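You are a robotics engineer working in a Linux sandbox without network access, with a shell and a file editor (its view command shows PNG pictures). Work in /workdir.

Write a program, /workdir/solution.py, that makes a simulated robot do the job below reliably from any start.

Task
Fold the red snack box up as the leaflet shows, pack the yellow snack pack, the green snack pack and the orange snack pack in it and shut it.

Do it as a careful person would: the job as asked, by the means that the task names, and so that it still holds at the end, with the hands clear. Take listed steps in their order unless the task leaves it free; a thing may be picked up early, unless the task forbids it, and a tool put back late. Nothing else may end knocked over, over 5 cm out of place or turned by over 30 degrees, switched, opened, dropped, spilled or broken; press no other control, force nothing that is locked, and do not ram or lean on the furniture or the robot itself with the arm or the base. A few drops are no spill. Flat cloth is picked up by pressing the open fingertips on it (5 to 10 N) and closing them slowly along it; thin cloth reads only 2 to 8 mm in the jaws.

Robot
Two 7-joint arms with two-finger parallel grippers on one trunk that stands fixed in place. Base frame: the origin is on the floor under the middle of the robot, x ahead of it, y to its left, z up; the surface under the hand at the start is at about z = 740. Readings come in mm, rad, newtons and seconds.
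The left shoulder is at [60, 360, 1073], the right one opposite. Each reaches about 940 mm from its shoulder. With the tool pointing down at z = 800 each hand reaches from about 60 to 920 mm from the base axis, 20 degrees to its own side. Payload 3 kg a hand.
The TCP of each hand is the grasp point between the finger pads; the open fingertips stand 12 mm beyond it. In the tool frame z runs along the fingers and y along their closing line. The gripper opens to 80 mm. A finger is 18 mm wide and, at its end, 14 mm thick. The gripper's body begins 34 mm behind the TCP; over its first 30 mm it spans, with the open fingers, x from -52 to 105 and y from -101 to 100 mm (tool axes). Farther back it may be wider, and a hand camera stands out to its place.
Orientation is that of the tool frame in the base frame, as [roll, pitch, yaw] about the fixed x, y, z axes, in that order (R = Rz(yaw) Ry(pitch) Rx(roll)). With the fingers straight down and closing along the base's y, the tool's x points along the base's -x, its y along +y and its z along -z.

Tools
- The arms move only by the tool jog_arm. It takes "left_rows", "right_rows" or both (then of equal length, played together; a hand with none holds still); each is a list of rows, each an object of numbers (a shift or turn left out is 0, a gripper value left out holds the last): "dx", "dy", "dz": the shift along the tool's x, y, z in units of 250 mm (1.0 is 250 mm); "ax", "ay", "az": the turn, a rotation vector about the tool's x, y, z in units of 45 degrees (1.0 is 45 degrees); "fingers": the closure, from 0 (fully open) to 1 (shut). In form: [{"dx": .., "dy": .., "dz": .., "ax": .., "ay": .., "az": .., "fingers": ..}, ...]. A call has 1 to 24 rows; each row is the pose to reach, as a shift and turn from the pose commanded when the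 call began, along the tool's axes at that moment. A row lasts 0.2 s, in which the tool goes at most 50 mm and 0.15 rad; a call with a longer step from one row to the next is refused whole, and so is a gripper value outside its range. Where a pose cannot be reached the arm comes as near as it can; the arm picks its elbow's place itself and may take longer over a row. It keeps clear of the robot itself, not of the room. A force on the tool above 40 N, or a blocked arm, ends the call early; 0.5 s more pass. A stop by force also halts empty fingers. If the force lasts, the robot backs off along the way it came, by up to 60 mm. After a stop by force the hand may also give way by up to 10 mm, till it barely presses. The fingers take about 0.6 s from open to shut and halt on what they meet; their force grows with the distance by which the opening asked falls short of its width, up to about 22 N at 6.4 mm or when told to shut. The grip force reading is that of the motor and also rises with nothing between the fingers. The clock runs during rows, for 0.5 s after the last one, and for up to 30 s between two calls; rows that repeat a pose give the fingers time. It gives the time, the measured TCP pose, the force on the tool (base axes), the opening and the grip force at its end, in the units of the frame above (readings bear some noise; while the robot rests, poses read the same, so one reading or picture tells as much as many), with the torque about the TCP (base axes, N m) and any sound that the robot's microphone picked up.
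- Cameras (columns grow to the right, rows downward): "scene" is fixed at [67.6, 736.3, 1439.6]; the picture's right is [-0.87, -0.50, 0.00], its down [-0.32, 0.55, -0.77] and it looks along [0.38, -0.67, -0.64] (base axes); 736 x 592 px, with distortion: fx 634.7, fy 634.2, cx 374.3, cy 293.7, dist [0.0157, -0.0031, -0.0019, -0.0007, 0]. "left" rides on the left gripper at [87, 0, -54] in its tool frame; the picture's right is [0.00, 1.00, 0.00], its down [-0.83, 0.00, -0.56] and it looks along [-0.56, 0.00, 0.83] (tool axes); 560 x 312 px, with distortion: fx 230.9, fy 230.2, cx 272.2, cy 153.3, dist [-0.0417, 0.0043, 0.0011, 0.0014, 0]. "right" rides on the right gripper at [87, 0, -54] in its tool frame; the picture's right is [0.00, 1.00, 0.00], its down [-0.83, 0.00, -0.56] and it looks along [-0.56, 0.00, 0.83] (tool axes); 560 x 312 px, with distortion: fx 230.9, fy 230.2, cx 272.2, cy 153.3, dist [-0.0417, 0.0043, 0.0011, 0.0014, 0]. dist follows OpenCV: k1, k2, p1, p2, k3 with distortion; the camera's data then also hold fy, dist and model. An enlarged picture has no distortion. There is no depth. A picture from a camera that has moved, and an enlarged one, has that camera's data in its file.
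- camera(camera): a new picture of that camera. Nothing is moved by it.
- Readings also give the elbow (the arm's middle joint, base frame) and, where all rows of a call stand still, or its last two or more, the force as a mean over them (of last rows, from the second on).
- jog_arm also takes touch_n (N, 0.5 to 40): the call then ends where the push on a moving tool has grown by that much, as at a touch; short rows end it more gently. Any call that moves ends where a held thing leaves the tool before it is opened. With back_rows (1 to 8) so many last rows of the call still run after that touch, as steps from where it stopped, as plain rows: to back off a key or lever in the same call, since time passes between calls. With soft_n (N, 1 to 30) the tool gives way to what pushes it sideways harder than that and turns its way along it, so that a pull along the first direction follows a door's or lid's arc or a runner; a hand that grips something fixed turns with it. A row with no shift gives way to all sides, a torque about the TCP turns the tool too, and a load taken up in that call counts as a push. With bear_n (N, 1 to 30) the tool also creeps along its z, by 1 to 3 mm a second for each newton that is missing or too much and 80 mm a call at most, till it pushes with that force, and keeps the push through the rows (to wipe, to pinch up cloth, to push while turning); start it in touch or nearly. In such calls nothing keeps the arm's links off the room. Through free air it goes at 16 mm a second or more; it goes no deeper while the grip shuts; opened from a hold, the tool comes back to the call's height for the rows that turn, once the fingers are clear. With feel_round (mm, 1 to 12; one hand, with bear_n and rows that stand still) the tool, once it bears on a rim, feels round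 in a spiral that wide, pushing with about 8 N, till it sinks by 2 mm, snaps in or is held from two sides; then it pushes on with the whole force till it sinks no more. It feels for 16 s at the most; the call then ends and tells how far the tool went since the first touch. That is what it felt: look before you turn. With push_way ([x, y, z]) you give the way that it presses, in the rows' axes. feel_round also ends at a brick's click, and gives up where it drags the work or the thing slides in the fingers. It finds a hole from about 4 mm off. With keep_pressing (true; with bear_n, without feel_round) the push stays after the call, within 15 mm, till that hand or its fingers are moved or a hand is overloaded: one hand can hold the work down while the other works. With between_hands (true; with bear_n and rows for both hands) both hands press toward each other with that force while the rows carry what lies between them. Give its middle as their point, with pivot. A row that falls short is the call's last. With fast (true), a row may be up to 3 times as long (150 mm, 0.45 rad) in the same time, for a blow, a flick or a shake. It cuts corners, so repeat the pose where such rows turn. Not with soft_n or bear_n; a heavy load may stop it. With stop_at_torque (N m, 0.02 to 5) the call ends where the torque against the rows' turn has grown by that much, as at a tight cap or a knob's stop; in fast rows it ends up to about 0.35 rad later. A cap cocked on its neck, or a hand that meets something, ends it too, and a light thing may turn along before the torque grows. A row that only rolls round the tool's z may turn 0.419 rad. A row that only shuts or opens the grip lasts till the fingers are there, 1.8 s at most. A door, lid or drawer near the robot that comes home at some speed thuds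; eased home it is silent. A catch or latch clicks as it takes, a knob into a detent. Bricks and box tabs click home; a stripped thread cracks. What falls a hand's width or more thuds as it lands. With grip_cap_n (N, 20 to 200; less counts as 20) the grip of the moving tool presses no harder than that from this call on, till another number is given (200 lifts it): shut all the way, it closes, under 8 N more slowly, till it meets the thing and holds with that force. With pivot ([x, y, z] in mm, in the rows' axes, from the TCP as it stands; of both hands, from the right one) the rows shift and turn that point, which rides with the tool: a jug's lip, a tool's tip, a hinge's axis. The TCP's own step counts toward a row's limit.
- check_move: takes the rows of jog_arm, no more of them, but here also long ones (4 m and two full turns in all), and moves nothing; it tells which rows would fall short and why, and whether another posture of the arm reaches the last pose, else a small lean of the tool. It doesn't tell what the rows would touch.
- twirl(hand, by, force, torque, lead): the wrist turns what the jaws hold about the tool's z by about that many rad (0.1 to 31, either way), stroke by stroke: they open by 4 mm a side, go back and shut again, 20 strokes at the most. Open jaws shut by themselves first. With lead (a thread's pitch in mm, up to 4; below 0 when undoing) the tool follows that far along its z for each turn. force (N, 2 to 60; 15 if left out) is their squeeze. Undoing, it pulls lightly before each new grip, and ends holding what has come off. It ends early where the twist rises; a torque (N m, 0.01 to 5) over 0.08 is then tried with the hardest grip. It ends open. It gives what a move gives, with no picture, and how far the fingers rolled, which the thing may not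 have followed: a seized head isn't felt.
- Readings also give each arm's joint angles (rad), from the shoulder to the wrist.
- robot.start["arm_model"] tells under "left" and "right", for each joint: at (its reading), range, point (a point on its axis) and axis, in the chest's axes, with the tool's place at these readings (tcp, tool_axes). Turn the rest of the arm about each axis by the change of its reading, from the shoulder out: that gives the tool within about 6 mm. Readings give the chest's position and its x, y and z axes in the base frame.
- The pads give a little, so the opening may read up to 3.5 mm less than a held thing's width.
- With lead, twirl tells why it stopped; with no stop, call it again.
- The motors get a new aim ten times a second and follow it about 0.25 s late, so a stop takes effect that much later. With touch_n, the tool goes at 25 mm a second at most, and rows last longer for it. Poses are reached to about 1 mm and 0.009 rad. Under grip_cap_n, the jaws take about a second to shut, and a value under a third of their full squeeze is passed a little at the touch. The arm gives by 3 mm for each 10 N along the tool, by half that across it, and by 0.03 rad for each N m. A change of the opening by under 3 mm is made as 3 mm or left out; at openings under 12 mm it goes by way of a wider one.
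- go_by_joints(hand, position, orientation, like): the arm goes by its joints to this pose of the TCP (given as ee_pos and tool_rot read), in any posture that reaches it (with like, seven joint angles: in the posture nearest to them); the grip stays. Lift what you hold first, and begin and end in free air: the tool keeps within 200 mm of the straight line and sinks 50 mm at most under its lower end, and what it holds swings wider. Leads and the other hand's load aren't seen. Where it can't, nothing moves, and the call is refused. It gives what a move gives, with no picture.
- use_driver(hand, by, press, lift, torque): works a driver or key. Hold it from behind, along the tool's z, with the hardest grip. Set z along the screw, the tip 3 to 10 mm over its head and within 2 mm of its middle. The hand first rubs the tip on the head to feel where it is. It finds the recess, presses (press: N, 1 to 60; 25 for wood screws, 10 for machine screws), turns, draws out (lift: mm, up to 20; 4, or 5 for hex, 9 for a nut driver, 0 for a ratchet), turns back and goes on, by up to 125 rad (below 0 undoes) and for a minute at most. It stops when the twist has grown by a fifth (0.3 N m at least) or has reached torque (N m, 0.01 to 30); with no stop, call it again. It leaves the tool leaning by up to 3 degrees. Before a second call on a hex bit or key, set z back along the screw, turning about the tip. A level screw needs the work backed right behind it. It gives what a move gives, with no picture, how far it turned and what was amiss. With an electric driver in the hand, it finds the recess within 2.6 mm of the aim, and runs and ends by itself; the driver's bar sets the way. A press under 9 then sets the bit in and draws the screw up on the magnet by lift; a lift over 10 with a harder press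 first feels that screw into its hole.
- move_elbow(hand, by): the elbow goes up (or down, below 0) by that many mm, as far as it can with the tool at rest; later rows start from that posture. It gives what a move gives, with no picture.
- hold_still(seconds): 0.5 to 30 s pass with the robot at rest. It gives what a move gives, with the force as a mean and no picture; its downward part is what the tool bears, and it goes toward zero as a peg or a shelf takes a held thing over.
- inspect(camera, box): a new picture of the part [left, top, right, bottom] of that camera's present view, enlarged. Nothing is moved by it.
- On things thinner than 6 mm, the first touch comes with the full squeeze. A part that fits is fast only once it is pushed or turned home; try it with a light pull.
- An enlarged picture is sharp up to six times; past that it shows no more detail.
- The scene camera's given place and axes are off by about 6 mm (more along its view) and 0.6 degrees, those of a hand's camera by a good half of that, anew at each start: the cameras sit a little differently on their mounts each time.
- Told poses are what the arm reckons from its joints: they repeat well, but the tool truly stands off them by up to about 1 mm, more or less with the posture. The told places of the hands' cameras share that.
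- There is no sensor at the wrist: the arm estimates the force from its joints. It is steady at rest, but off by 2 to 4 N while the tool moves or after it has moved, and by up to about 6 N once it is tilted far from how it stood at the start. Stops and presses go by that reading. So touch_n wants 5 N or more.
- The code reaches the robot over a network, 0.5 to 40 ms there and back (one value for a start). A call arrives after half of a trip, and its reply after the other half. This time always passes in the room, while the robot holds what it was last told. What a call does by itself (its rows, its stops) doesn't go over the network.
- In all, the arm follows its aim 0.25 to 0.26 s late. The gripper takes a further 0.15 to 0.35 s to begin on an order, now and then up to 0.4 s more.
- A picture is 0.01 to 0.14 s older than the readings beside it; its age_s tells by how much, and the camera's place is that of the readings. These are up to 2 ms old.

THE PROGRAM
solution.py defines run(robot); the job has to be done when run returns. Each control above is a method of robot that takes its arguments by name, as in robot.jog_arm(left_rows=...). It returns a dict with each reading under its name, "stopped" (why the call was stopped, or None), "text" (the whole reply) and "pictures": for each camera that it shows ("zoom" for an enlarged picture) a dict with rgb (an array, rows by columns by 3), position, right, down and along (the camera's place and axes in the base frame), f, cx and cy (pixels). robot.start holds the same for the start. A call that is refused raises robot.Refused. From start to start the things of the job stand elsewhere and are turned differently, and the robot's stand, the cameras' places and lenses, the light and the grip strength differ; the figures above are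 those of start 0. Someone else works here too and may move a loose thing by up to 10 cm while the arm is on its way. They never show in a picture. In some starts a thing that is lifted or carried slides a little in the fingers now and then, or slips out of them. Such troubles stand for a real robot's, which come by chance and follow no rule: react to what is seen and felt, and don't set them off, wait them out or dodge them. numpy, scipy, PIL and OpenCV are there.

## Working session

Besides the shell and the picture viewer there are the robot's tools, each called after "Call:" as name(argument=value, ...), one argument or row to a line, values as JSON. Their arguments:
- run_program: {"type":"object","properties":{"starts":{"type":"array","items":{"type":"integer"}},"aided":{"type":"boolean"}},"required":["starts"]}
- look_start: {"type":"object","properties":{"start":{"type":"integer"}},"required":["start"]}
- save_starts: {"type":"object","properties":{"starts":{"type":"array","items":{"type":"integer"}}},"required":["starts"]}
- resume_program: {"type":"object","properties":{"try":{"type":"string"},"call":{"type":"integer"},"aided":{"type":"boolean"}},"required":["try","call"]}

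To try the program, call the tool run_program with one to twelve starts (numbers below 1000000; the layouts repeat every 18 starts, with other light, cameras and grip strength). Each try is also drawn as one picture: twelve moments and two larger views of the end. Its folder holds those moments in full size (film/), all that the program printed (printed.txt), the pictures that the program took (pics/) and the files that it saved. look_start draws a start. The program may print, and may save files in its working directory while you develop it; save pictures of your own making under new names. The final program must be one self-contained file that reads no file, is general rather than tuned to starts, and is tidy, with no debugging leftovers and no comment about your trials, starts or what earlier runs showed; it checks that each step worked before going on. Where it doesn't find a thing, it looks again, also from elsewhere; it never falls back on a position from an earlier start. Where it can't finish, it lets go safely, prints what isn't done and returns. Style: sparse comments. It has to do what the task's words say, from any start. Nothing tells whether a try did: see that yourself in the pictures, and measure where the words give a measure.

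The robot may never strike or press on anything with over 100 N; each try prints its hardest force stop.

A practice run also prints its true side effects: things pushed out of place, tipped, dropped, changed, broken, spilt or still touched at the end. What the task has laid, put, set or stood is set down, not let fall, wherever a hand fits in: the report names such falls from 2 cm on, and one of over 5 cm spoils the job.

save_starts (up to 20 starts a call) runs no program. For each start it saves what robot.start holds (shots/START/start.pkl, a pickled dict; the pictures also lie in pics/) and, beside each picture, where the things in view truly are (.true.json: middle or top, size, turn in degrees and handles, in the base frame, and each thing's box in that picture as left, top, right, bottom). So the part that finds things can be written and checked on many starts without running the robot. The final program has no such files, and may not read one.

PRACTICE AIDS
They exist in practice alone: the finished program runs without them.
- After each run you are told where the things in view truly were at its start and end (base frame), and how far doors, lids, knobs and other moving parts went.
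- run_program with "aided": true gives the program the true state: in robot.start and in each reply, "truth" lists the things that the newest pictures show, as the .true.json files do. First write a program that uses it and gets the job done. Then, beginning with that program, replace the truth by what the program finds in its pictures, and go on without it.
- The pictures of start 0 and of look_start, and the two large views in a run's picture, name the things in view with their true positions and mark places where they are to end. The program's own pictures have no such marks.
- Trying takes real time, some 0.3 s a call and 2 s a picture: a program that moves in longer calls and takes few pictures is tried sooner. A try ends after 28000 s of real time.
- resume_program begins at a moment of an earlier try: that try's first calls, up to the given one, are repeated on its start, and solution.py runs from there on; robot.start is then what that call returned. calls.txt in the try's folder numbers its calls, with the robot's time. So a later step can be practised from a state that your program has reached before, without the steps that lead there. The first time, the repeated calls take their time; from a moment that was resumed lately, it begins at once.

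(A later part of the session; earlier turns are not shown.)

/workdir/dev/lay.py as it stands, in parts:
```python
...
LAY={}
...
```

```bash
cd /workdir/dev && cat dbg.py && echo ------------- && cat main.py && echo ------------ && cat fake.py && echo ---- && cat k1.py && cat lay.py && ls old
```

```text
SHORT = {"left side": "nS", "right side": "fS", "left front ear": "nFE", "right front ear": "fFE", "left back ear": "nBE", "right back ear": "fBE",
         "front wall": "FW", "wall top": "WT", "inner wall": "IW", "back wall": "BW", "lid": "LID", "left lid wing": "nW", "right lid wing": "fW", "lid flap": "FL"}


def _trace(self, part, opts):
    self.ncall = getattr(self, "ncall", 0) + 1
    t = self.now["text"]
    head = t[:t.find("t: ")].strip() if not t.startswith("t: ") else ""
    tail = [l for l in t.split("\n") if not l.startswith(("t:", "left_", "right_", "chest", "left joints", "right joints"))]
    msg = " ".join(l for l in tail if not l.startswith("stops so far"))
    if "bear_n" in opts and not self.now["stopped"]: msg = t[t.find("heard"):].split("\n")[0] if "heard" in t else ""
    if "held thing left" in msg and len(msg) < 125: msg = "(left tool)"
    E = self.__dict__.setdefault("E", {})
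    with open("joints.txt", "a") as f:
        for h in part: f.write("%.1f %s %s\n" % (self.now["t"], h, " ".join("%.3f" % x for x in (*self.now[h + "_joint angles"], *self.now[h + "_elbow"], *self.pose(h)[0], *yaw_lean(self.pose(h)[1], h)))))
    for h in HANDS:
        e = np.array(self.now[h + "_elbow"]); p = self.pose(h)[0]
        sh = vec(60, 360 if h == "left" else -360, 1073); w = p - 210 * self.pose(h)[1][:, 2]
        ax = (w - sh) / np.linalg.norm(w - sh); r = e - sh - ax * ((e - sh) @ ax); up = Z - ax * ax[2]
        sw = np.degrees(np.arctan2(np.cross(up, r) @ ax, up @ r)) * (-1 if h == "left" else 1)
        if abs(sw - E.get(h, 0)) > 20:
            print("   elbow t=%.0f %s swing %.0f at %s" % (self.now["t"], h, sw, e.round())); E[h] = sw
    if "heard" in t: print("   HEARD", t[t.find("heard"):].split("\n")[0]); msg = msg.replace("heard", "")
    if msg and not ("touch_n" in opts and "as much as was asked" in msg and len(msg) < 175):
        print("   ! t=%.1f" % self.now["t"], msg[:260])
    for h, v in part.items():
        e = self.pose(h)[0] - v[-1][0]
        if not self.now["stopped"] and np.linalg.norm(e) > 11:
            print("   ! t=%.1f" % self.now["t"], h, "off by", e, "F", self.force(h))
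Bot.trace = _trace


def truth(b):
    T = b.__dict__.setdefault("T", {})
    b.fresh = set()
    for t in b.now.get("truth") or []:
        n = t["name"].replace("red snack box ", "").replace("order box ", "").replace("red snack ", "").replace(" snack pack", "")
        T[n] = t; b.fresh.add(n)
    return T


def true_frame(b):
    t = truth(b)["box"]
    return Frame((t["centre"][0], t["centre"][1], 752), t["yaw"])


def st(b, tag, h=None, F=None, tip=TIP):
    T = truth(b); L0 = b.__dict__.setdefault('L0', {})
    s = "%s t=%.0f" % (tag, b.now["t"])
    if h:
        s += " %s F%s" % ((F or ROOM).local(b.point(h, tip)), b.force(h))
    if "box" in T:
        s += " box %d,%d,%d y%d t%d" % (*T["box"]["centre"], T["box"]["yaw"], T["box"]["tilt"])
    s += " " + " ".join("%s=%.0f" % (SHORT[n], T[n]["now"]) for n in SHORT if n in b.fresh and (abs(T[n]["now"] - L0.get(n, 0)) > 1.5 or tag == "end"))
    L0.update({n: T[n]["now"] for n in SHORT if n in b.fresh and abs(T[n]["now"] - L0.get(n, 0)) > 1.5})
    if "lid" in b.fresh and "back wall" not in b.fresh and "box" in T:
        p = true_frame(b).local(T["lid"]["centre"]); L = T["lid"]["now"]
        s += " bw~%.0f" % (np.degrees(np.arctan2(p[2] - 1.5, p[1] - 91.8) - np.arctan2(86.5 * cs(L)[1], 49 + 86.5 * cs(L)[0])))
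    print(s)


def snap(b, at=None, size=200, cam="scene"):
    if at is None:
        b.now.update(b.robot.camera(camera=cam))
        return b.now["pictures"][cam]
    if not hasattr(b, "scene"):
        b.scene = b.robot.start.get("pictures", {}).get("scene") or snap(b)
    c = b.scene
    d = np.asarray(at, float) - c["position"]
    z = d @ c["along"]
    u, v = c["cx"] + c["f"] * (d @ c["right"]) / z, c["cy"] + c["f"] * (d @ c["down"]) / z
    r = c["f"] * size / z
    box = [max(0, u - r), max(0, v - 0.8 * r), min(736, u + r), min(592, v + 0.8 * r)]
    b.now.update(b.robot.inspect(camera="scene", box=[int(x) for x in box]))
    return b.now["pictures"]["zoom"]


from scipy.spatial import cKDTree


def _box(x, y, z, s=7):
    g = [np.linspace(a, c, max(2, int((c - a) / s) + 1)) for a, c in (x, y, z)]
    P = np.stack(np.meshgrid(*g, indexing="ij"), -1)
    m = np.ones(P.shape[:3], bool); m[1:-1, 1:-1, 1:-1] = False
    return P[m]


_a = np.radians(np.arange(0, 360, 10))
_BODY = np.vstack([_box((-30, 30), (-101, 101), (-100, -34)), _box((-52, -30), (-25, 25), (-100, -34)), _box((30, 115), (-22, 22), (-90, -45))] +
                  [np.c_[55 * np.cos(_a), 55 * np.sin(_a), np.full(36, z)] for z in range(-270, -100, 10)])


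def hand_points(p, R, gap):
    f = [_box((-9, 9), sorted((s * gap / 2, s * (gap / 2 + w))), z, 5) for s in (-1, 1) for w, z in ((14, (-8, 12)), (25, (-34, -20)))]
    return p + np.vstack([_BODY] + f) @ R.T


def _clear(self, part):
    worst = (1e9, 0)
    n = len(next(iter(part.values())))
    for k in sorted(set(range(0, n, 3)) | {n - 1}):
        P = []
        for h in HANDS:
            p, R, g = part[h][k] if h in part else (*self.pose(h), None)
            P.append((p, R, self.now[h + "_opening"] if g is None else g))
        if np.linalg.norm(P[0][0] - P[1][0]) > 400: continue
        d = cKDTree(hand_points(*P[0])).query(hand_points(*P[1]), distance_upper_bound=40)[0].min()
        worst = min(worst, (d, k))
    if worst[0] < 6: print("   HANDS %.0f mm apart, row %d, t=%.1f" % (*worst, self.now["t"]))


def _trace2(self, part, opts):
    _trace(self, part, opts); _clear(self, part)
Bot.trace = _trace2


def tag(b, name):
    pass


_go = Bot.go
def _go_strict(self, ways, step=40.0, carry=False, **opts):
    r = _go(self, ways, step, carry, **opts)
    if r and "touch_n" not in opts and "held thing left" not in r:
        st(self, "ABORT"); snap(self); raise SystemExit
    return r
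Bot.go = _go_strict
_run_guard = True
-------------

_inner = run
def run(robot):
    try: _inner(robot)
    except SystemExit: print("aborted")
------------
"""Kinematic stand-in for the robot: reports reach, joint margins and arm-arm clearance."""
import pickle, numpy as np
from scipy.spatial.transform import Rotation as Rot
from scipy.spatial import cKDTree
ST = pickle.load(open('/workdir/shots/4/start.pkl', 'rb'))
CH = np.array([0, 0, 1073.])

def rot(a, t):
    K = np.array([[0, -a[2], a[1]], [a[2], 0, -a[0]], [-a[1], a[0], 0]])
    return np.eye(3) + np.sin(t) * K + (1 - np.cos(t)) * K @ K

def seg(a, b, r, s=12):
    n = max(2, int(np.linalg.norm(b - a) / s))
    return np.c_[a + np.linspace(0, 1, n)[:, None] * (b - a), np.full(n, r)]

def boxp(x, y, z, s=10):
    g = [np.linspace(a, c, max(2, int((c - a) / s) + 1)) for a, c in (x, y, z)]
    P = np.stack(np.meshgrid(*g, indexing="ij"), -1)
    m = np.ones(P.shape[:3], bool); m[1:-1, 1:-1, 1:-1] = False
    return P[m]
BODY = np.vstack([boxp((-28, 28), (-101, 101), (-100, -34)), boxp((-52, -30), (-25, 25), (-100, -34)), boxp((30, 115), (-22, 22), (-90, -48))])

class Arm:
    def __init__(s, h):
        m = ST['arm_model'][h]; s.h = h
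        s.at = np.array(m['at']); s.rng = np.array(m['range']); s.P = np.array(m['point']) + CH
        s.A = np.array(m['axis']); s.A /= np.linalg.norm(s.A, axis=1)[:, None]
        s.tcp = np.array(m['tcp']) + CH; s.R0 = np.array(m['tool_axes']).T
        s.q = s.at.copy(); P, A = s.P, s.A
        x = s.R0[:, 0]; A = A * np.array([1, 1, 1, 1, 1, 1, 1] if h == 'left' else [-1, 1, -1, 1, -1, 1, -1])[:, None]
        s.caps = [(2, seg(P[1], P[2], 60)), (3, seg(P[3] - 60 * A[3], P[3] + 60 * A[3], 58)),
                  (4, seg(P[4] + A[4] * 384, P[4] + A[4] * 220, 56)), (4, seg(P[4] + A[4] * 220, P[4] + A[4] * 180 + 50 * A[5], 48)),
                  (4, seg(P[4] + A[4] * 150 + 80 * A[5], P[4] + A[4] * 40 + 95 * A[5], 28)), (4, seg(P[5] + 55 * A[5], P[5] + 78 * A[5], 52)),
                  (5, seg(P[5], P[6] + 107 * A[6], 50)), (5, seg(P[6] + 140 * A[6], P[6] + 40 * A[6], 46)), (6, seg(P[6] + 24 * A[6], P[6] + 22 * A[6] + 70 * x, 22))]
    def fk(s, q):
        R, t = np.eye(3), np.zeros(3); T = []; ax = []; pt = []
        for i in range(7):
            a, p = R @ s.A[i], R @ s.P[i] + t
            Ri = rot(a, q[i] - s.at[i]); R, t = Ri @ R, Ri @ (t - p) + p
            T.append((R, t)); ax.append(a); pt.append(p)
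        return R @ s.tcp + t, R @ s.R0, np.array(ax), np.array(pt), T
    def swing(s, pt):
        ax = pt[4] - pt[0]; ax /= np.linalg.norm(ax); r = pt[3] - pt[0]; r = r - ax * (r @ ax); up = np.array([0, 0, 1.]) - ax * ax[2]
        return np.arctan2(np.cross(up, r) @ ax, up @ r) * (-1 if s.h == 'left' else 1)
    def ik(s, p, R, sw=None):
        q = s.q; lo, hi = s.rng.T
        for it in range(60):
            tp, tR, ax, pt, _ = s.fk(q)
            e = np.r_[(p - tp) / 300, Rot.from_matrix(R @ tR.T).as_rotvec()]
            if np.abs(e).max() < 1e-3: break
            J = np.vstack([np.cross(ax, tp - pt).T / 300, ax.T])
            dq = J.T @ np.linalg.solve(J @ J.T + 1e-4 * np.eye(6), e)
            stuck = ((q >= hi) & (dq > 0)) | ((q <= lo) & (dq < 0))
            if stuck.any():
                J = J * ~stuck; dq = J.T @ np.linalg.solve(J @ J.T + 1e-4 * np.eye(6), e)
            q = np.clip(q + dq / max(1, np.abs(dq).max() / 0.08), lo, hi)
        s.q = q
        s.err = np.linalg.norm(s.fk(q)[0] - p) + 100 * np.linalg.norm(Rot.from_matrix(R @ s.fk(q)[1].T).as_rotvec())
    def spheres(s, gap):
        p, R, ax, pt, T = s.fk(s.q)
        out = [np.c_[c[:, :3] @ T[i][0].T + T[i][1], c[:, 3]] for i, c in s.caps]
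        f = [boxp((-9, 9), sorted((k * gap / 2, k * (gap / 2 + w))), z) for k in (-1, 1) for w, z in ((14, (-8, 12)), (25, (-34, -20)))]
        return np.vstack(out), p + np.vstack([BODY] + f) @ R.T

def clearance(a, b):
    (Sa, Ha), (Sb, Hb) = a, b
    d = {'arms': (np.linalg.norm(Sa[:, None, :3] - Sb[None, :, :3], axis=2) - Sa[:, None, 3] - Sb[None, :, 3]).min()}
    ta, tb = cKDTree(Ha), cKDTree(Hb)
    d['Larm-Rhand'] = (tb.query(Sa[:, :3])[0] - Sa[:, 3]).min(); d['Rarm-Lhand'] = (ta.query(Sb[:, :3])[0] - Sb[:, 3]).min()
    d['hands'] = ta.query(Hb, distance_upper_bound=60)[0].min()
    return d

class Fake:
    class Refused(Exception): pass
    def __init__(s, sw=0.0):
        s.arm = {h: Arm(h) for h in ('left', 'right')}; s.sw = sw; s.t = 0; s.log = {}; s.tag = ''
        s.cmd = {h: a.fk(a.q)[:2] for h, a in s.arm.items()}; s.gap = {h: 80. for h in s.arm}
        for a in s.arm.values(): a.err = 0
        s.start = s.read()
    def read(s):
        r = {'stopped': None, 'text': 't: ', 't': s.t, 'pictures': {}}
        for h, a in s.arm.items():
            r.update({h + '_ee_pos': s.cmd[h][0], h + '_tool_rot': Rot.from_matrix(s.cmd[h][1]).as_euler('xyz'), h + '_ft_force': [0, 0, 0], h + '_ft_torque': [0, 0, 0],
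                      h + '_opening': s.gap[h], h + '_grasp_force': 0, h + '_elbow': a.fk(a.q)[3][3], h + '_joint angles': a.q})
        return r
    def note(s):
        L = s.log.setdefault(s.tag, {})
        S = [s.arm[h].spheres(s.gap[h]) for h in s.arm]
        d = clearance(*S)
        for h, x in zip('LR', S): d[h + ' floor'] = min(x[1][:len(BODY), 2].min(), (x[0][:, 2] - x[0][:, 3]).min()) - 752
        for h, a in s.arm.items():
            m = np.degrees(np.minimum(a.q - a.rng[:, 0], a.rng[:, 1] - a.q))
            d['%s q%d' % (h[0].upper(), m.argmin() + 1)] = m.min(); d[h[0].upper() + ' miss'] = -a.err
            pt = a.fk(a.q)[3]; d[h[0].upper() + ' out'] = 480 - abs(pt[3][1]); d[h[0].upper() + ' swing'] = 45 - abs(np.degrees(a.swing(pt)))
            d[h[0].upper() + ' reach'] = 719 - np.linalg.norm(a.fk(a.q)[3][4] - a.P[0])
        for k, v in d.items(): L[k] = min(L.get(k, 1e9), v)
    def jog_arm(s, left_rows=None, right_rows=None, **o):
        rows = {h: r for h, r in (('left', left_rows), ('right', right_rows)) if r}
        n = len(next(iter(rows.values()))); base = dict(s.cmd)
        if 'touch_n' in o: n = max(1, int(n * 0.55))
        for k in range(n):
            for h, r in rows.items():
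                g = lambda *ks: np.array([r[k].get(x, 0) for x in ks])
                p0, R0 = base[h]
                s.cmd[h] = p0 + R0 @ g('dx', 'dy', 'dz') * 250, R0 @ Rot.from_rotvec(g('ax', 'ay', 'az') * np.pi / 4).as_matrix()
                if 'fingers' in r[k]: s.gap[h] = 80 * (1 - r[k]['fingers'])
                if k % 2 == 0 or k == n - 1: s.arm[h].ik(*s.cmd[h], s.sw)
            if k % 2 == 0 or k == n - 1: s.note()
        s.t += 0.2 * n + 0.5
        return s.read()
    def go_by_joints(s, hand, position, orientation, like):
        a = s.arm[hand]; s.cmd[hand] = np.array(position), Rot.from_euler('xyz', orientation).as_matrix()
        a.q = np.array(like, float); a.ik(*s.cmd[hand]); a.ik(*s.cmd[hand]); s.note(); s.t += 3
        return s.read()
    def hold_still(s, seconds): s.t += seconds; return s.read()
    def report(s, title):
        out = []
        for tag, L in s.log.items():
            lim = lambda k: -3 if 'miss' in k else 0 if 'out' in k or 'swing' in k else 8 if k == 'hands' or 'floor' in k else 10 if ' q' in k else 12 if 'reach' in k else 33
            bad = ['%s %.0f' % (k, v) for k, v in L.items() if v < lim(k)]
            if bad and tag: out.append('[%s: %s]' % (tag, ', '.join(bad)))
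        print(title, ' '.join(out) or 'ok')
----
import sys; from fake import *
for f in ('lib.py','fold.py','lid.py','pack.py'): exec(open(f).read())
def st(*a): pass
def snap(*a,**k): pass
def tag(b,n): b.robot.tag=n
for bx,by in ((495,70),(432,208),(445,220),(539,168),(636,160)):
    r=Fake(); b=Bot(r); G=Frame((bx-70,max(by-265,-80),752),0)
    b.go({"left":[ROOM.pose((470,420,1000),0)],"right":[G.pose((0,-88,120),0)]})
    b.straighten('left'); b.straighten('right'); fold_pair(b,G,205,82,39); crease_flap(b,G)
    tag(b,'drag3'); pinch_front(b,G); G=Frame((max(bx-70,min(bx+10,460)),G.o[1],752),0); carry_box(b,G); free_front(b)
    raise_lid(b,G); shut(b,G)
    r.report('%d %d'%(bx,by))
import json,glob,numpy as np
LAY={}
for s in range(18):
    T={}
    for f in glob.glob('/workdir/shots/%d/pics/*.true.json'%s):
        d=json.load(open(f)); d=d if isinstance(d,list) else d.get('things',d)
        for t in d: T[t['name']]=t
    LAY[s]=T
if __name__=='__main__':
    print([ (k) for k in LAY[0]])
    print(LAY[0]['yellow snack pack'])
dbg.py
e1.py
e10.py
e11.py
e12.py
e2.py
e3.py
e4.py
e5.py
e6.py
e7.py
e8.py
e9.py
fold.py
fold_t.py
k2.py
k3.py
k4.py
k5.py
k6.py
k7.py
lib.py
lid.py
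lid_old.py
pack.py
```

```bash
cd /workdir/dev && cat old/e4.py && echo ------------- && cat old/e8.py && echo ------------ && cat old/e7.py && echo ---- && cat old/e9.py && echo ---- && cat old/e10.py && echo ---- && cat old/e12.py && echo --- && cat d1.py && cat v2.py && cat v4.py
```

```text
def run(robot):
    b = Bot(robot)
    F = true_frame(b)
    b.go({"left": [F.pose((15, 130, 150), -180, gap=80)], "right": [F.pose((0, -215, 100), 0, gap=0)]})
    hold(b, "left", F.pose((15, 128, 3), -180, gap=80), 22, above=80)
    snap(b, F.world((0, -100, 20)), 150)
    h = "right"; U = -12
    at = lambda v, z, lean=0, g=0: F.pose((U, v, z), 0, (0, lean), g, (0, g / 2 + 14, 12))
    b.move(h, [at(-202, 70), at(-202, 6)])
    b.touch(h, -12 * Z)
    z0 = F.local(b.point(h))[2]
    b.move(h, [at(-200, z0 + 0.3), at(-190, z0 + 0.1)], 2.5); st(b, "in", h, F)
    def arc(a, g=0):
        r = np.interp(a, (0, 20, 30, 40, 50, 60, 75), (98.7, 99.5, 99.5, 98, 94, 90, 88))
        return at(-91.3 - r * cs(a)[0], z0 + r * cs(a)[1], -min(30, a), g)
    for angles in ((2, 4, 7, 10, 14, 18), (22, 26, 30, 35, 40, 45, 50, 55)):
        b.move(h, [arc(a) for a in angles])
        st(b, "arc %d" % angles[-1], h, F)
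    gap = 60
    C = (0, gap / 2 + 14, 12)
    b.move(h, [b.shifted(h, 0, gap)] * 2)
    b.move(h, [arc(a, gap) for a in (72, 78, 84, 90)])
    snap(b, cam="right"); st(b, "90", h, F, C)
    for v, z, g in ((-78, 85, 60), (-66, 78, 60), (-60, 70, 50), (-55, 64, 43), (-49, 60, 38)):
        if b.move(h, [at(v, z, -30, g)], 7): return
        st(b, "%s" % ((v, z, g),), h, F, (0, g / 2 + 14, 12))
    snap(b, cam="right")
    B = lambda z, lean, g, v=-92.8: F.pose((U, v, z), 0, (0, -lean), g, (0, -g / 2, 12))
    for p in ((30, 27, 38), (26, 22, 38), (20, 14, 34), (14, 8, 26), (14, 4, 18)):
        if b.move(h, [B(*p)], 4): break
        snap(b, cam="right"); st(b, "%s" % (p,), h, F)
    else:
        p, R, _ = B(14, 0, 9)
        b.move(h, [(p, R, 12)] * 2, 4); st(b, "gap %.1f" % b.now["right_opening"], h, F)
        b.move(h, [(p, R, 0)] * 3, 4)
        snap(b, cam="right"); st(b, "gap %.1f" % b.now["right_opening"], h, F)
        b.move(h, [b.shifted(h, 0, 30)] * 3); st(b, "open", h, F)
        b.shift(h, 80 * Z)
        snap(b, cam="right"); st(b, "end", h, F)
        release(b, "left"); st(b, "released")
-------------

def run(robot):
    b = Bot(robot)
    F = true_frame(b); h = "right"
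    for u in (-46, 46):
        P = lambda z: F.pose((u, -78.5, z), 90, (0, 0), 0)
        b.move(h, [P(100), P(58)])
        b.touch(h, -10 * Z, 7); snap(b, cam="right"); st(b, "touch", h, F)
        b.move(h, [b.shifted(h, 0)] * 8, bear_n=15); st(b, "press", h, F); print(b.now["text"][-300:])
        b.move(h, [b.shifted(h, 0)] * 8, bear_n=25); st(b, "press", h, F)
        b.move(h, [P(100)]); st(b, "up")
    b.go({"right": [F.pose((0, -300, 150), 0)], "left": [F.pose((-100, 400, 250), 0)]})
    snap(b, F.o, 200); st(b, "end")
------------

def run(robot):
    b = Bot(robot)
    G = true_frame(b)
    fold_ears(b)
    b.go({"right": [G.pose((0, -300, 150), 0)], "left": [G.pose((-100, 400, 250), 0)]})
    snap(b, G.o, 200); st(b, "end")
----

def run(robot):
    b = Bot(robot)
    G = Frame((470, -80, 752), 0)
    pinch_front(b, true_frame(b)); carry_box(b, G); st(b, "drag3")
    free_front(b); pinch_side(b, G); lift_lid(b, G); shut(b, G)
    b.go({"right": [G.pose((0, -188, 150), 90)], "left": [G.pose((20, 450, 200), 0)]})
    b.now.update(robot.hold_still(seconds=5))
    snap(b, G.world((0, 0, 0)), 200); st(b, "end")
----

def run(robot):
    b = Bot(robot)
    G = Frame((470, -80, 752), 0)
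    lift_lid(b, G); shut(b, G)
    b.go({"right": [G.pose((0, -188, 150), 90)], "left": [G.pose((20, 450, 200), 0)]})
    b.now.update(robot.hold_still(seconds=5))
    snap(b, G.world((0, 0, 0)), 200); st(b, "end")
----

def say(b, t):
    x = b.now["text"]
    print(t, [l for l in x.split("\n") if not l.startswith(("t:", "left_", "right_", "chest", "left joints", "right joints", "stops so"))][:3])
    st(b, t, "left", G, (0, 54, 12))
    T = truth(b); print("   ", {k: (T[k]["now"], T[k]["centre"]) for k in ("lid", "lid flap", "back wall") if k in b.fresh})

G = Frame((428, -80, 752), 0)
def run(robot):
    b = Bot(robot)
    say(b, "start")
    b.shift("left", -3 * Z, 1); say(b, "3 down")
    b.now.update(robot.hold_still(seconds=5)); say(b, "held")
    b.touch("left", -14 * Z, 8); say(b, "touch")
    b.move("left", [b.shifted("left", 0)] * 15, bear_n=18, push_way=list(b.cmd["left"][1].T @ -Z)); say(b, "bear")
    snap(b, G.world((0, 0, 60)), 160)
    b.now.update(robot.hold_still(seconds=30)); say(b, "held")
    b.shift("left", 10 * Z, 2); b.sync("left"); say(b, "10 up")
    b.shift("left", 15 * Z, 2); say(b, "25 up")
    b.shift("left", 40 * Z, 4); say(b, "65 up")
    snap(b, G.world((0, 0, 60)), 160)
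---

LENS = vec(87, 0, -54)


def aim(p, far, yaw, lean):
    R = attitude(yaw, lean)
    return np.asarray(p, float) - far * R @ vec(-0.44, 0, 0.9) - R @ LENS, R, 80


def run(robot):
    import pickle
    b = Bot(robot)
    F = true_frame(b); T0 = dict(truth(b))
    out = []
    def shot(h, pose, name):
        b.move(h, [pose])
        c = snap(b, cam=h); truth(b)
        out.append(dict(name=name, hand=h, cam=c, pose=b.pose(h), truth=b.now["truth"]))
    b.move("right", [ROOM.pose((430, -330, 1020), 90)])
    shot("left", aim((500, 150, 752), 430, 0, (12, 0)), "over")
    shot("left", aim(F.world((0, 80, 0)), 320, 0, (14, 0)), "L0")
    shot("left", aim(F.world((0, 0, 0)), 300, -90, (0, -15)), "L90")
    shot("left", aim(F.world((0, 80, 0)), 320, -180, (-12, 0)), "L180")
    b.move("left", [ROOM.pose((470, 420, 1000), -90)])
    shot("right", aim(F.world((0, -90, 0)), 300, 90, (0, 0)), "R90")
    shot("right", aim(F.world((0, -200, 0)), 320, 180, (-15, 0)), "R180")
    shot("right", aim(F.world((0, -300, 0)), 320, 90, (0, 20)), "packs")
    pickle.dump(out, open("views.pkl", "wb"))
import pickle,time
for f in ('lib.py','see.py'): exec(open(f).read())
np.set_printoptions(precision=2)
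from lay import LAY
DATA={s:pickle.load(open('/workdir/runs/051_start%d/views.pkl'%s,'rb')) for s in (0,2,3,5,7,8,13,17)}
P={}
for s in range(18):
    P[s]={n:np.array(t['centre'][:2]) for n,t in LAY[s].items() if n.startswith('red snack box') and 'centre' in t}
    for v in DATA.get(s,[]): P[s].update({t['name']:np.array(t['centre'][:2]) for t in v['truth'] if t['name'].startswith('red snack box') and 'centre' in t})
names=sorted({n for s in P for n in P[s]})
pose={s:np.r_[P[s]['red snack box'],LAY[s]['red snack box']['yaw']] for s in P}
for it in range(20):
    L={n:np.mean([turn(Z,-pose[s][2])[:2,:2]@(P[s][n]-pose[s][:2]) for s in P if n in P[s]],0) for n in names}
    L['red snack box']=np.zeros(2)
    for n in names:
        if 'left' in n: m=(L[n]*[-1,1]+L[n.replace('left','right')])/2; L[n]=m*[-1,1]; L[n.replace('left','right')]=m
        elif 'right' not in n: L[n][0]=0
    for s in P: pose[s]=least_squares(lambda x:np.concatenate([turn(Z,x[2])[:2,:2]@L[n]+x[:2]-P[s][n] for n in P[s]]),pose[s]).x
pickle.dump((pose,L),open('truepose.pkl','wb'))
if __name__=='__main__':
  for use in (('L0','L90','L180','R90','R180'),('over','L0','L90','L180','R90','R180','packs'),('over','L0','L90','L180')):
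    E=[]
    for s,V in DATA.items():
        M={h:np.zeros(6) for h in HANDS}
        W={v['name']:View(v['hand'],v['cam'],v['pose'],80,M[v['hand']]) for v in V}
        t=pose[s]; S=dict(x=t[0]+6,y=t[1]-5,z=752,yaw=t[2]+1.5)
        S2,q2=fit_box([W[k] for k in use],S,('x','y','yaw'),HANDS if 'R90' in use else ('left',))
        E.append([S2['x']-t[0],S2['y']-t[1],S2['yaw']-t[2],q2])
    print(use); print(np.array(E).T)
import pickle,time
for f in ('lib.py','see.py'): exec(open(f).read())
from lay import LAY
for s in (0,2,3,5,7,8,13,17):
    V=pickle.load(open('/workdir/runs/051_start%d/views.pkl'%s,'rb'))
    M={h:np.zeros(6) for h in HANDS}
    W={v['name']:View(v['hand'],v['cam'],v['pose'],80,M[v['hand']]) for v in V}
    t=LAY[s]['red snack box']; S=dict(x=t['centre'][0],y=t['centre'][1],z=752,yaw=t['yaw'])
    S,q=fit_box(list(W.values()),S,('x','y','yaw'),HANDS)
    c=vec(S['x'],S['y'],752); t0=time.time()
    q,B=find_board([W['over'],W['L0']],c); tb=LAY[s].get('order box board',{})
    out=str(s)
    for k in ('over','packs','R180'):
        out+='  '+k; t0=time.time()
        for n in PACKS:
            P,q=find_pack(W[k],n,c+vec(0,-300,0),280); t=LAY[s][n+' snack pack']
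            out+=' | -' if P is None else ' | %s %s %.0f %.0f %.0f'%(n[0],'OK' if q else '?',*(P.o[:2]-t['centre'][:2]),wrap(P.yaw-t['yaw'],0,180))
    print(out,'%.1fs'%(time.time()-t0))
```

```bash
cd /workdir/dev && cat old/lib.py | sed -n 60,170p; cat mont.py; cat util.py; python3 - <<'E'
from lay import LAY
import numpy as np
for s in range(18):
    T=LAY[s]
    if s==0: print(list(T))
    def f(n):
        t=[v for k,v in T.items() if k==n or k.startswith(n)][0]
        return "%4d,%4d y%4d"%(t['centre'][0],t['centre'][1],t['yaw'])
    names=[k for k in T if 'board' in k][0]
    print(s, 'board',f(names),'| box',f('red snack box'),'|',f('yellow'),'|',f('green'),'|',f('orange'))
E
```

```text
        return (np.asarray(p, float) - self.o) @ self.R

    def sub(self, origin, yaw):
        return Frame(self.world(origin), self.yaw + yaw)

    def pose(self, p, yaw=0, lean=(0, 0), gap=None, tip=TIP):
        """The tool pose that puts the tool's point `tip` at p."""
        R = self.R @ attitude(yaw, lean)
        return self.world(p) - R @ np.asarray(tip, float), R, gap


ROOM = Frame((0, 0, 0), 0)


class Bot:
    def __init__(self, robot):
        self.robot = robot
        self.now = dict(robot.start)
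        self.cmd = {h: self.pose(h) for h in HANDS}

    def pose(self, h):
        return (np.array(self.now[h + "_ee_pos"], float),
                Rot.from_euler("xyz", self.now[h + "_tool_rot"]).as_matrix())

    def point(self, h, tip=TIP):
        p, R = self.pose(h)
        return p + R @ np.asarray(tip, float)

    def force(self, h):
        return np.array(self.now[h + "_ft_force"], float)

    def sync(self, h):
        self.cmd[h] = self.pose(h)

    def rows(self, h, poses):
        p0, R0 = self.cmd[h]
        out = []
        for p, R, gap in poses:
            shift = R0.T @ (p - p0) / 250
            spin = Rot.from_matrix(R0.T @ R).as_rotvec() / (np.pi / 4)
            row = dict(zip(("dx", "dy", "dz", "ax", "ay", "az"), map(float, (*shift, *spin))))
            if gap is not None:
                row["fingers"] = float(np.clip(1 - gap / 80, 0, 1))
            out.append(row)
        return out

    def path(self, h, way, step):
        p0, R0 = self.cmd[h]
        a0 = yaw_lean(R0, h)
        out = []
        for p, R, gap in way:
            a = yaw_lean(R, h)
            n = int(max(1, np.ceil(np.linalg.norm(p - p0) / step), np.ceil(np.linalg.norm(a - a0) / 7.5)))
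            for k in np.arange(1, n + 1) / n:
                ak = a0 + (a - a0) * k
                out.append((p0 + (p - p0) * k, attitude(ak[0], ak[1:]), gap))
            p0, a0 = p, a
        return out

    def go(self, ways, step=40.0, carry=False, **opts):
        paths = {h: self.path(h, w, step) for h, w in ways.items()}
        n = max(len(v) for v in paths.values())
        paths = {h: v + [v[-1]] * (n - len(v)) for h, v in paths.items()}
        i = 0
        while i < n:
            part = {h: v[i:i + 24] for h, v in paths.items()}
            self.now.update(self.robot.jog_arm(**{h + "_rows": self.rows(h, v) for h, v in part.items()}, **opts))
            self.trace(part, opts)
            for h, v in part.items():
                self.cmd[h] = v[-1][:2]
            trouble = self.now["stopped"] or ("out of reach" if "out of reach" in self.now["text"] else None)
            if trouble:
                for h in paths:
                    self.sync(h)
                if carry or "held thing left" not in trouble:
                    return trouble
                ahead = {h: v[i:] for h, v in paths.items()}
                i += max(1, min(min(range(len(v)), key=lambda k: apart(v[k], self.cmd[h])) for h, v in ahead.items()))
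            else:
                i += 24
        return None

    def move(self, h, way, step=40.0, **opts):
        return self.go({h: way}, step, **opts)

    def straighten(self, h):
        """Brings the elbow back over the line from the shoulder to the wrist."""
        p, R = self.cmd[h]
        wrist = p - 210 * R[:, 2]
        swing = np.arctan2(wrist[1] - SHOULDER[h][1], wrist[0] - SHOULDER[h][0]) * (-1 if h == "left" else 1)
        like = [swing, 0.2, 0.0, 2.3, 0.0, 0.7, self.now[h + "_joint angles"][6]]
        self.now.update(self.robot.go_by_joints(hand=h, position=list(p), orientation=list(Rot.from_matrix(R).as_euler("xyz")), like=like))
        self.sync(h)

    def shifted(self, h, by, gap=None):
        return self.cmd[h][0] + np.asarray(by, float), self.cmd[h][1], gap

    def shift(self, h, by, step=40.0, gap=None, **opts):
        return self.move(h, [self.shifted(h, by, gap)], step, **opts)

    def touch(self, h, by, force=6, step=2.0):
        return self.shift(h, by, step, touch_n=force)

    def trace(self, part, opts):
        pass
import sys,glob
from PIL import Image, ImageDraw
# mont.py run first last cols width [glob]
run=sorted(glob.glob('/workdir/runs/%s*'%sys.argv[1]))[-1]
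a,b=int(sys.argv[2]),int(sys.argv[3]); cols=int(sys.argv[4]); w=int(sys.argv[5])
pat=sys.argv[6] if len(sys.argv)>6 else '*'
fs=[f for f in sorted(glob.glob(run+'/pics/*_%s.png'%pat)) if a<=int(f.split('/')[-1].split('_')[0])<=b]
ims=[Image.open(f) for f in fs]
ims=[i.resize((w,int(i.size[1]*w/i.size[0])),Image.LANCZOS) for i in ims]
rows=[ims[i:i+cols] for i in range(0,len(ims),cols)]
H=sum(max(i.size[1] for i in r) for r in rows)
W=Image.new('RGB',(w*min(cols,len(ims)),H)); y=0;k=0
for r in rows:
    for j,i in enumerate(r):
        W.paste(i,(j*w,y)); ImageDraw.Draw(W).text((j*w+3,y+3),fs[k].split('/')[-1],fill=(255,255,0)); k+=1
    y+=max(i.size[1] for i in r)
W.save('/tmp/m.png'); print(run,len(fs),W.size)
import json,glob,numpy as np,cv2
from PIL import Image
def load(f):
    d=json.load(open(f[:-4]+'.json')); d={k:(np.array(v) if isinstance(v,list) else v) for k,v in d.items()}
    d['rgb']=np.array(Image.open(f).convert('RGB')); return d
def project(c,P):
    d=np.asarray(P,float)-c['position']; z=d@c['along']; x=d@c['right']/z; y=d@c['down']/z
    if c.get('dist') is not None:
        k1,k2,p1,p2,k3=c['dist']; r2=x*x+y*y; k=1+r2*(k1+r2*(k2+r2*k3))
        x,y=x*k+2*p1*x*y+p2*(r2+2*x*x), y*k+p1*(r2+2*y*y)+2*p2*x*y
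    return np.stack([c['cx']+c['f']*x,c['cy']+c.get('fy',c['f'])*y],-1)
def plane(c,o,a,b,ar,br,s):
    A,B=np.meshgrid(np.arange(ar[0],ar[1],s),np.arange(br[0],br[1],s))
    P=np.asarray(o)+A[...,None]*np.asarray(a)+B[...,None]*np.asarray(b)
    uv=project(c,P).astype(np.float32)
    return cv2.remap(c['rgb'],uv[...,0],uv[...,1],cv2.INTER_CUBIC)
def grid(im,ar,br,s,step=10):
    im=im.copy(); ov=im.copy()
    for a in range(int(np.ceil(ar[0]/step))*step,int(ar[1]),step):
        x=int(round((a-ar[0])/s)); cv2.line(ov,(x,0),(x,im.shape[0]),(0,255,255) if a%(5*step)==0 else (255,255,255),1)
    for a in range(int(np.ceil(br[0]/step))*step,int(br[1]),step):
        x=int(round((a-br[0])/s)); cv2.line(ov,(0,x),(im.shape[1],x),(0,255,255) if a%(5*step)==0 else (255,255,255),1)
    im=cv2.addWeighted(im,0.72,ov,0.28,0)
    for a in range(int(np.ceil(ar[0]/step/5))*step*5,int(ar[1]),step*5): cv2.putText(im,str(a),(int((a-ar[0])/s)+2,12),0,0.45,(0,255,255),1)
    for a in range(int(np.ceil(br[0]/step/5))*step*5,int(br[1]),step*5): cv2.putText(im,str(a),(2,int((a-br[0])/s)-2),0,0.45,(0,255,255),1)
    return im
['red snack box', 'yellow snack pack', 'red snack box inside', 'green snack pack', 'orange snack pack', 'order box leaflet', 'red snack box right back ear', 'red snack box right side', 'red snack box right lid wing', 'red snack box inner wall', 'red snack box back wall', 'red snack box wall top', 'order box board', 'red snack box lid', 'red snack box right front ear', 'red snack box front wall']
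0 board  445,  70 y -90 | box  435, 100 y  -5 |  572,-180 y -95 |  419,-254 y -88 |  360,-230 y -89
1 board  436, 128 y -90 | box  436, 122 y   0 |  596,-211 y  39 |  434,-172 y -92 |  322,-156 y-100Traceback (most recent call last):
  File "<stdin>", line 9, in <module>
IndexError: list index out of range
```

```bash
cd /workdir/dev && cat > showlay.py <<'E'
from lay import LAY
import numpy as np
for s in range(18):
    T=LAY[s]
    def f(n):
        t=T.get(n)
        return "%4d,%4d y%4d"%(t['centre'][0],t['centre'][1],t['yaw']) if t else '       -       '
    bx=T['red snack box']; a=np.radians(bx['yaw']); R=np.array([[np.cos(a),np.sin(a)],[-np.sin(a),np.cos(a)]])
    def g(n):
        t=T.get(n); p=R@(np.array(t['centre'][:2])-bx['centre'][:2]); return "%4d,%4d y%4d"%(*p,(t['yaw']-bx['yaw']+90)%180-90)
    print("%2d"%s, 'board',f('order box board'),'| box',f('red snack box'),'| leaf',f('order box leaflet'),'|',g('yellow snack pack'),'|',g('green snack pack'),'|',g('orange snack pack'))
E
python3 showlay.py; cat plotlay.py | head -40
```

```text
 0 board  445,  70 y -90 | box  435, 100 y  -5 | leaf  758,  45 y -79 |  160,-266 y -90 |   14,-354 y -83 |  -45,-335 y -84
 1 board  436, 128 y -90 | box  436, 122 y   0 | leaf        -        |  160,-333 y  39 |   -2,-294 y  88 | -114,-278 y  80
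 2 board        -        | box  447, 275 y  -5 | leaf        -        |  178,-325 y -48 |   73,-361 y -87 |  -56,-361 y  77
 3 board  432, 208 y -90 | box  432, 202 y   0 | leaf  800, 113 y -72 |  131,-297 y -63 |   -1,-294 y  88 | -138,-283 y  80
 4 board  495,  70 y -90 | box  495,  63 y   0 | leaf        -        |   52,-315 y  86 |  156,-327 y  78 | -130,-367 y -25
 5 board  636, 160 y -91 | box  636, 153 y  -1 | leaf        -        |  128,-345 y  15 |   88,-233 y  12 | -151,-338 y -67
 6 board  538, 104 y -90 | box  538,  97 y   0 | leaf  839, 162 y -91 |  163,-276 y -23 |    1,-293 y  88 | -100,-301 y  -1
 7 board  445, 170 y -90 | box  445, 163 y   0 | leaf  789, 134 y -96 |   85,-293 y -87 |  181,-314 y -90 |    7,-290 y  80
 8 board  486, 166 y -90 | box  486, 159 y   0 | leaf        -        |   91,-350 y -81 |    1,-293 y  88 | -100,-228 y   5
 9 board  445, 170 y -90 | box  445, 163 y   0 | leaf  748, 200 y -82 |  166,-312 y  39 |   51,-311 y  81 | -127,-337 y -69
10 board  436, 169 y -90 | box  436, 162 y   0 | leaf  776,  84 y -94 |  137,-263 y  -5 |    1,-293 y  88 | -124,-289 y  25
11 board  445, 170 y -90 | box  445, 163 y   0 | leaf        -        |   87,-338 y -72 |    0,-293 y  88 | -106,-342 y  33
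12 board  445, 120 y -90 | box  445, 113 y   0 | leaf        -        |  146,-294 y -33 |   20,-296 y -86 | -100,-320 y -84
13 board  494, 167 y -90 | box  494, 160 y   0 | leaf  772, 112 y -91 |  132,-341 y  88 |  -45,-265 y -51 | -159,-227 y  82
14 board  445, 170 y -90 | box  445, 163 y   0 | leaf        -        |   91,-310 y  79 |   13,-269 y -82 | -135,-256 y  71
15 board  445, 220 y -90 | box  445, 213 y   0 | leaf        -        |  158,-339 y -65 |   13,-266 y   3 |  -84,-326 y -90
16 board        -        | box  445, 113 y   0 | leaf  762,  83 y -87 |  129,-296 y  32 |    0,-293 y  88 |  -92,-263 y -53
17 board  539, 168 y -90 | box  512, 243 y  -2 | leaf        -        |  124,-370 y -85 |   56,-401 y  82 |  -43,-272 y  38
from lay import *
import cv2
W=[]
for s,T in LAY.items():
    im=np.full((420,260,3),235,np.uint8)
    # picture: x to the right, y upward; 2.4 mm/px
    P=lambda p:(int((p[0]-200)/2.4),int((620-p[1])/2.4))
    def rect(c,sz,yaw,col):
        a=np.radians(yaw); R=np.array([[np.cos(a),-np.sin(a)],[np.sin(a),np.cos(a)]])
        q=[np.array(c[:2])+R@(np.array(sz[:2])*k/2) for k in ((1,1),(1,-1),(-1,-1),(-1,1))]
        cv2.fillPoly(im,[np.array([P(x) for x in q])],col)
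    bd=T.get('order box board') or dict(centre=[T['red snack box']['centre'][0]+43,T['red snack box']['centre'][1]-55],size=[760,340],yaw=-90); rect(bd['centre'],bd['size'],bd['yaw'],(150,200,230))
    bx=T['red snack box']; a=np.radians(bx['yaw']); R=np.array([[np.cos(a),-np.sin(a)],[np.sin(a),np.cos(a)]])
    c=np.array(bx['centre'][:2])
    rect(c+R@[0,78],(170,548),bx['yaw'],(60,60,200)); rect(c,(270,292),bx['yaw'],(60,60,200)); rect(c+R@[0,235],(242,140),bx['yaw'],(60,60,200)); rect(c,(173,183),bx['yaw'],(40,40,140))
    out=[]
    for n,col in (('yellow',(0,200,220)),('green',(0,160,0)),('orange',(0,120,255))):
        t=T.get(n+' snack pack')
        if t: rect(t['centre'],t['size'],t['yaw'],col); out.append('%d,%d,%d/%d'%(*t['centre'],t['yaw']))
    for y in (0,): cv2.line(im,P((200,y)),P((820,y)),(0,0,0),1)
    for x in (400,600): cv2.line(im,P((x,-400)),P((x,-380)),(0,0,0),2)
    cv2.putText(im,'%d'%s,(3,20),0,0.7,(0,0,0),2); cv2.rectangle(im,(0,0),(259,419),(0,0,0),1)
    print(s,'board',bd['centre'][:2],bd['yaw'],'box',bx['centre'][:2],bx['yaw'],out)
    W.append(im)
cv2.imwrite('/tmp/m.png',np.vstack([np.hstack(W[i:i+6]) for i in (0,6,12)]))
```

```bash
cd /workdir/dev && grep -h "grip" ../runs/038*/printed.txt | head; python3 - <<'E'
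from lay import LAY
for s in range(18):
    T=LAY[s]; l=T.get('order box leaflet')
    print(s, T['red snack box']['centre'][2], l and (l['centre'],l['size'],l['yaw']), [T[n+' snack pack']['size'] for n in ('yellow','green','orange')] if s<3 else '')
E
grep -n "def fold_sides" -A14 old/fold_t.py old/fold.py | head -40; cat ../runs/051_start0/printed.txt | head; ls ../runs | tail -3
```

```text
grip 41.4 8N t=266 [ 548.3 -251.8  758.5] F[-0.1  0.1  1. ] box 464,83,754 y-2 t0 fS=90 nBE=89 FW=89 WT=94 IW=85
grip 41.1 8N t=281 [ 651.  -264.2  757.5] F[-0.8  0.1  0.9] box 464,82,753 y-2 t0 nBE=89 fBE=89 FW=90 WT=94 IW=85
grip 41.4 8N t=302 [ 364.4 -304.1  758.2] F[-1.   1.5  0.7] box 464,82,753 y-2 t0 nS=90 nBE=89 fBE=89 FW=90 WT=94 IW=85
0 753.0 ([758.0, 45.0, 873.0], [420.0, 193.0, 265.0], -79.0) [[120.0, 42.0, 20.0], [120.0, 42.0, 20.0], [120.0, 42.0, 20.0]]
1 753.0 None [[120.0, 42.0, 20.0], [120.0, 42.0, 20.0], [120.0, 42.0, 20.0]]
2 753.0 None [[120.0, 42.0, 20.0], [120.0, 42.0, 20.0], [120.0, 42.0, 20.0]]
3 753.0 ([800.0, 113.0, 873.0], [420.0, 193.0, 265.0], -72.0) 
4 753.0 None 
5 753.0 None 
6 753.0 ([839.0, 162.0, 873.0], [420.0, 193.0, 265.0], -91.0) 
7 753.0 ([789.0, 134.0, 873.0], [420.0, 193.0, 265.0], -96.0) 
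8 753.0 None 
9 753.0 ([748.0, 200.0, 873.0], [420.0, 193.0, 265.0], -82.0) 
10 753.0 ([776.0, 84.0, 873.0], [420.0, 193.0, 265.0], -94.0) 
11 753.0 None 
12 753.0 None 
13 753.0 ([772.0, 112.0, 873.0], [420.0, 193.0, 265.0], -91.0) 
14 753.0 None 
15 753.0 None 
16 753.0 ([762.0, 83.0, 873.0], [420.0, 193.0, 265.0], -87.0) 
17 753.0 None 
old/fold_t.py:50:def fold_sides(b):
old/fold_t.py-51-    F = true_frame(b)
old/fold_t.py-52-    b.move("left", [F.pose((50, 0, 100), -180, (20, 0), 80)])
old/fold_t.py-53-    hold(b, "left", F.pose((50, 0, 5), -180, (20, 0), 80), 22)
old/fold_t.py-54-    fold_panel(b, "right", true_frame(b).sub((-86.5, 0, 0), 0), 48.5, 90, 167, "left")
old/fold_t.py-55-    release(b, "left")
old/fold_t.py-56-    F = true_frame(b)
old/fold_t.py-57-    b.go({"left": [F.pose((120, 30, 100), -180, (20, 0), 0), F.pose((140, 30, 100), -90)], "right": [F.pose((-45, 0, 100), 0, (-15, 0), 80)]})
old/fold_t.py-58-    hold(b, "right", F.pose((-45, 0, 4.5), 0, (-15, 0), 80), 22)
old/fold_t.py-59-    fold_panel(b, "left", true_frame(b).sub((86.5, 0, 0), 180), 48.5, 90, 167, "right")
old/fold_t.py-60-    release(b, "right")
old/fold_t.py-61-
old/fold_t.py-62-
old/fold_t.py-63-def fold_ear(b, h, F, su, sv, yaw, side=87, start=-30, top=145):
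old/fold_t.py-64-    """su, sv: the corner's signs."""
051_start5
051_start7
051_start8
```

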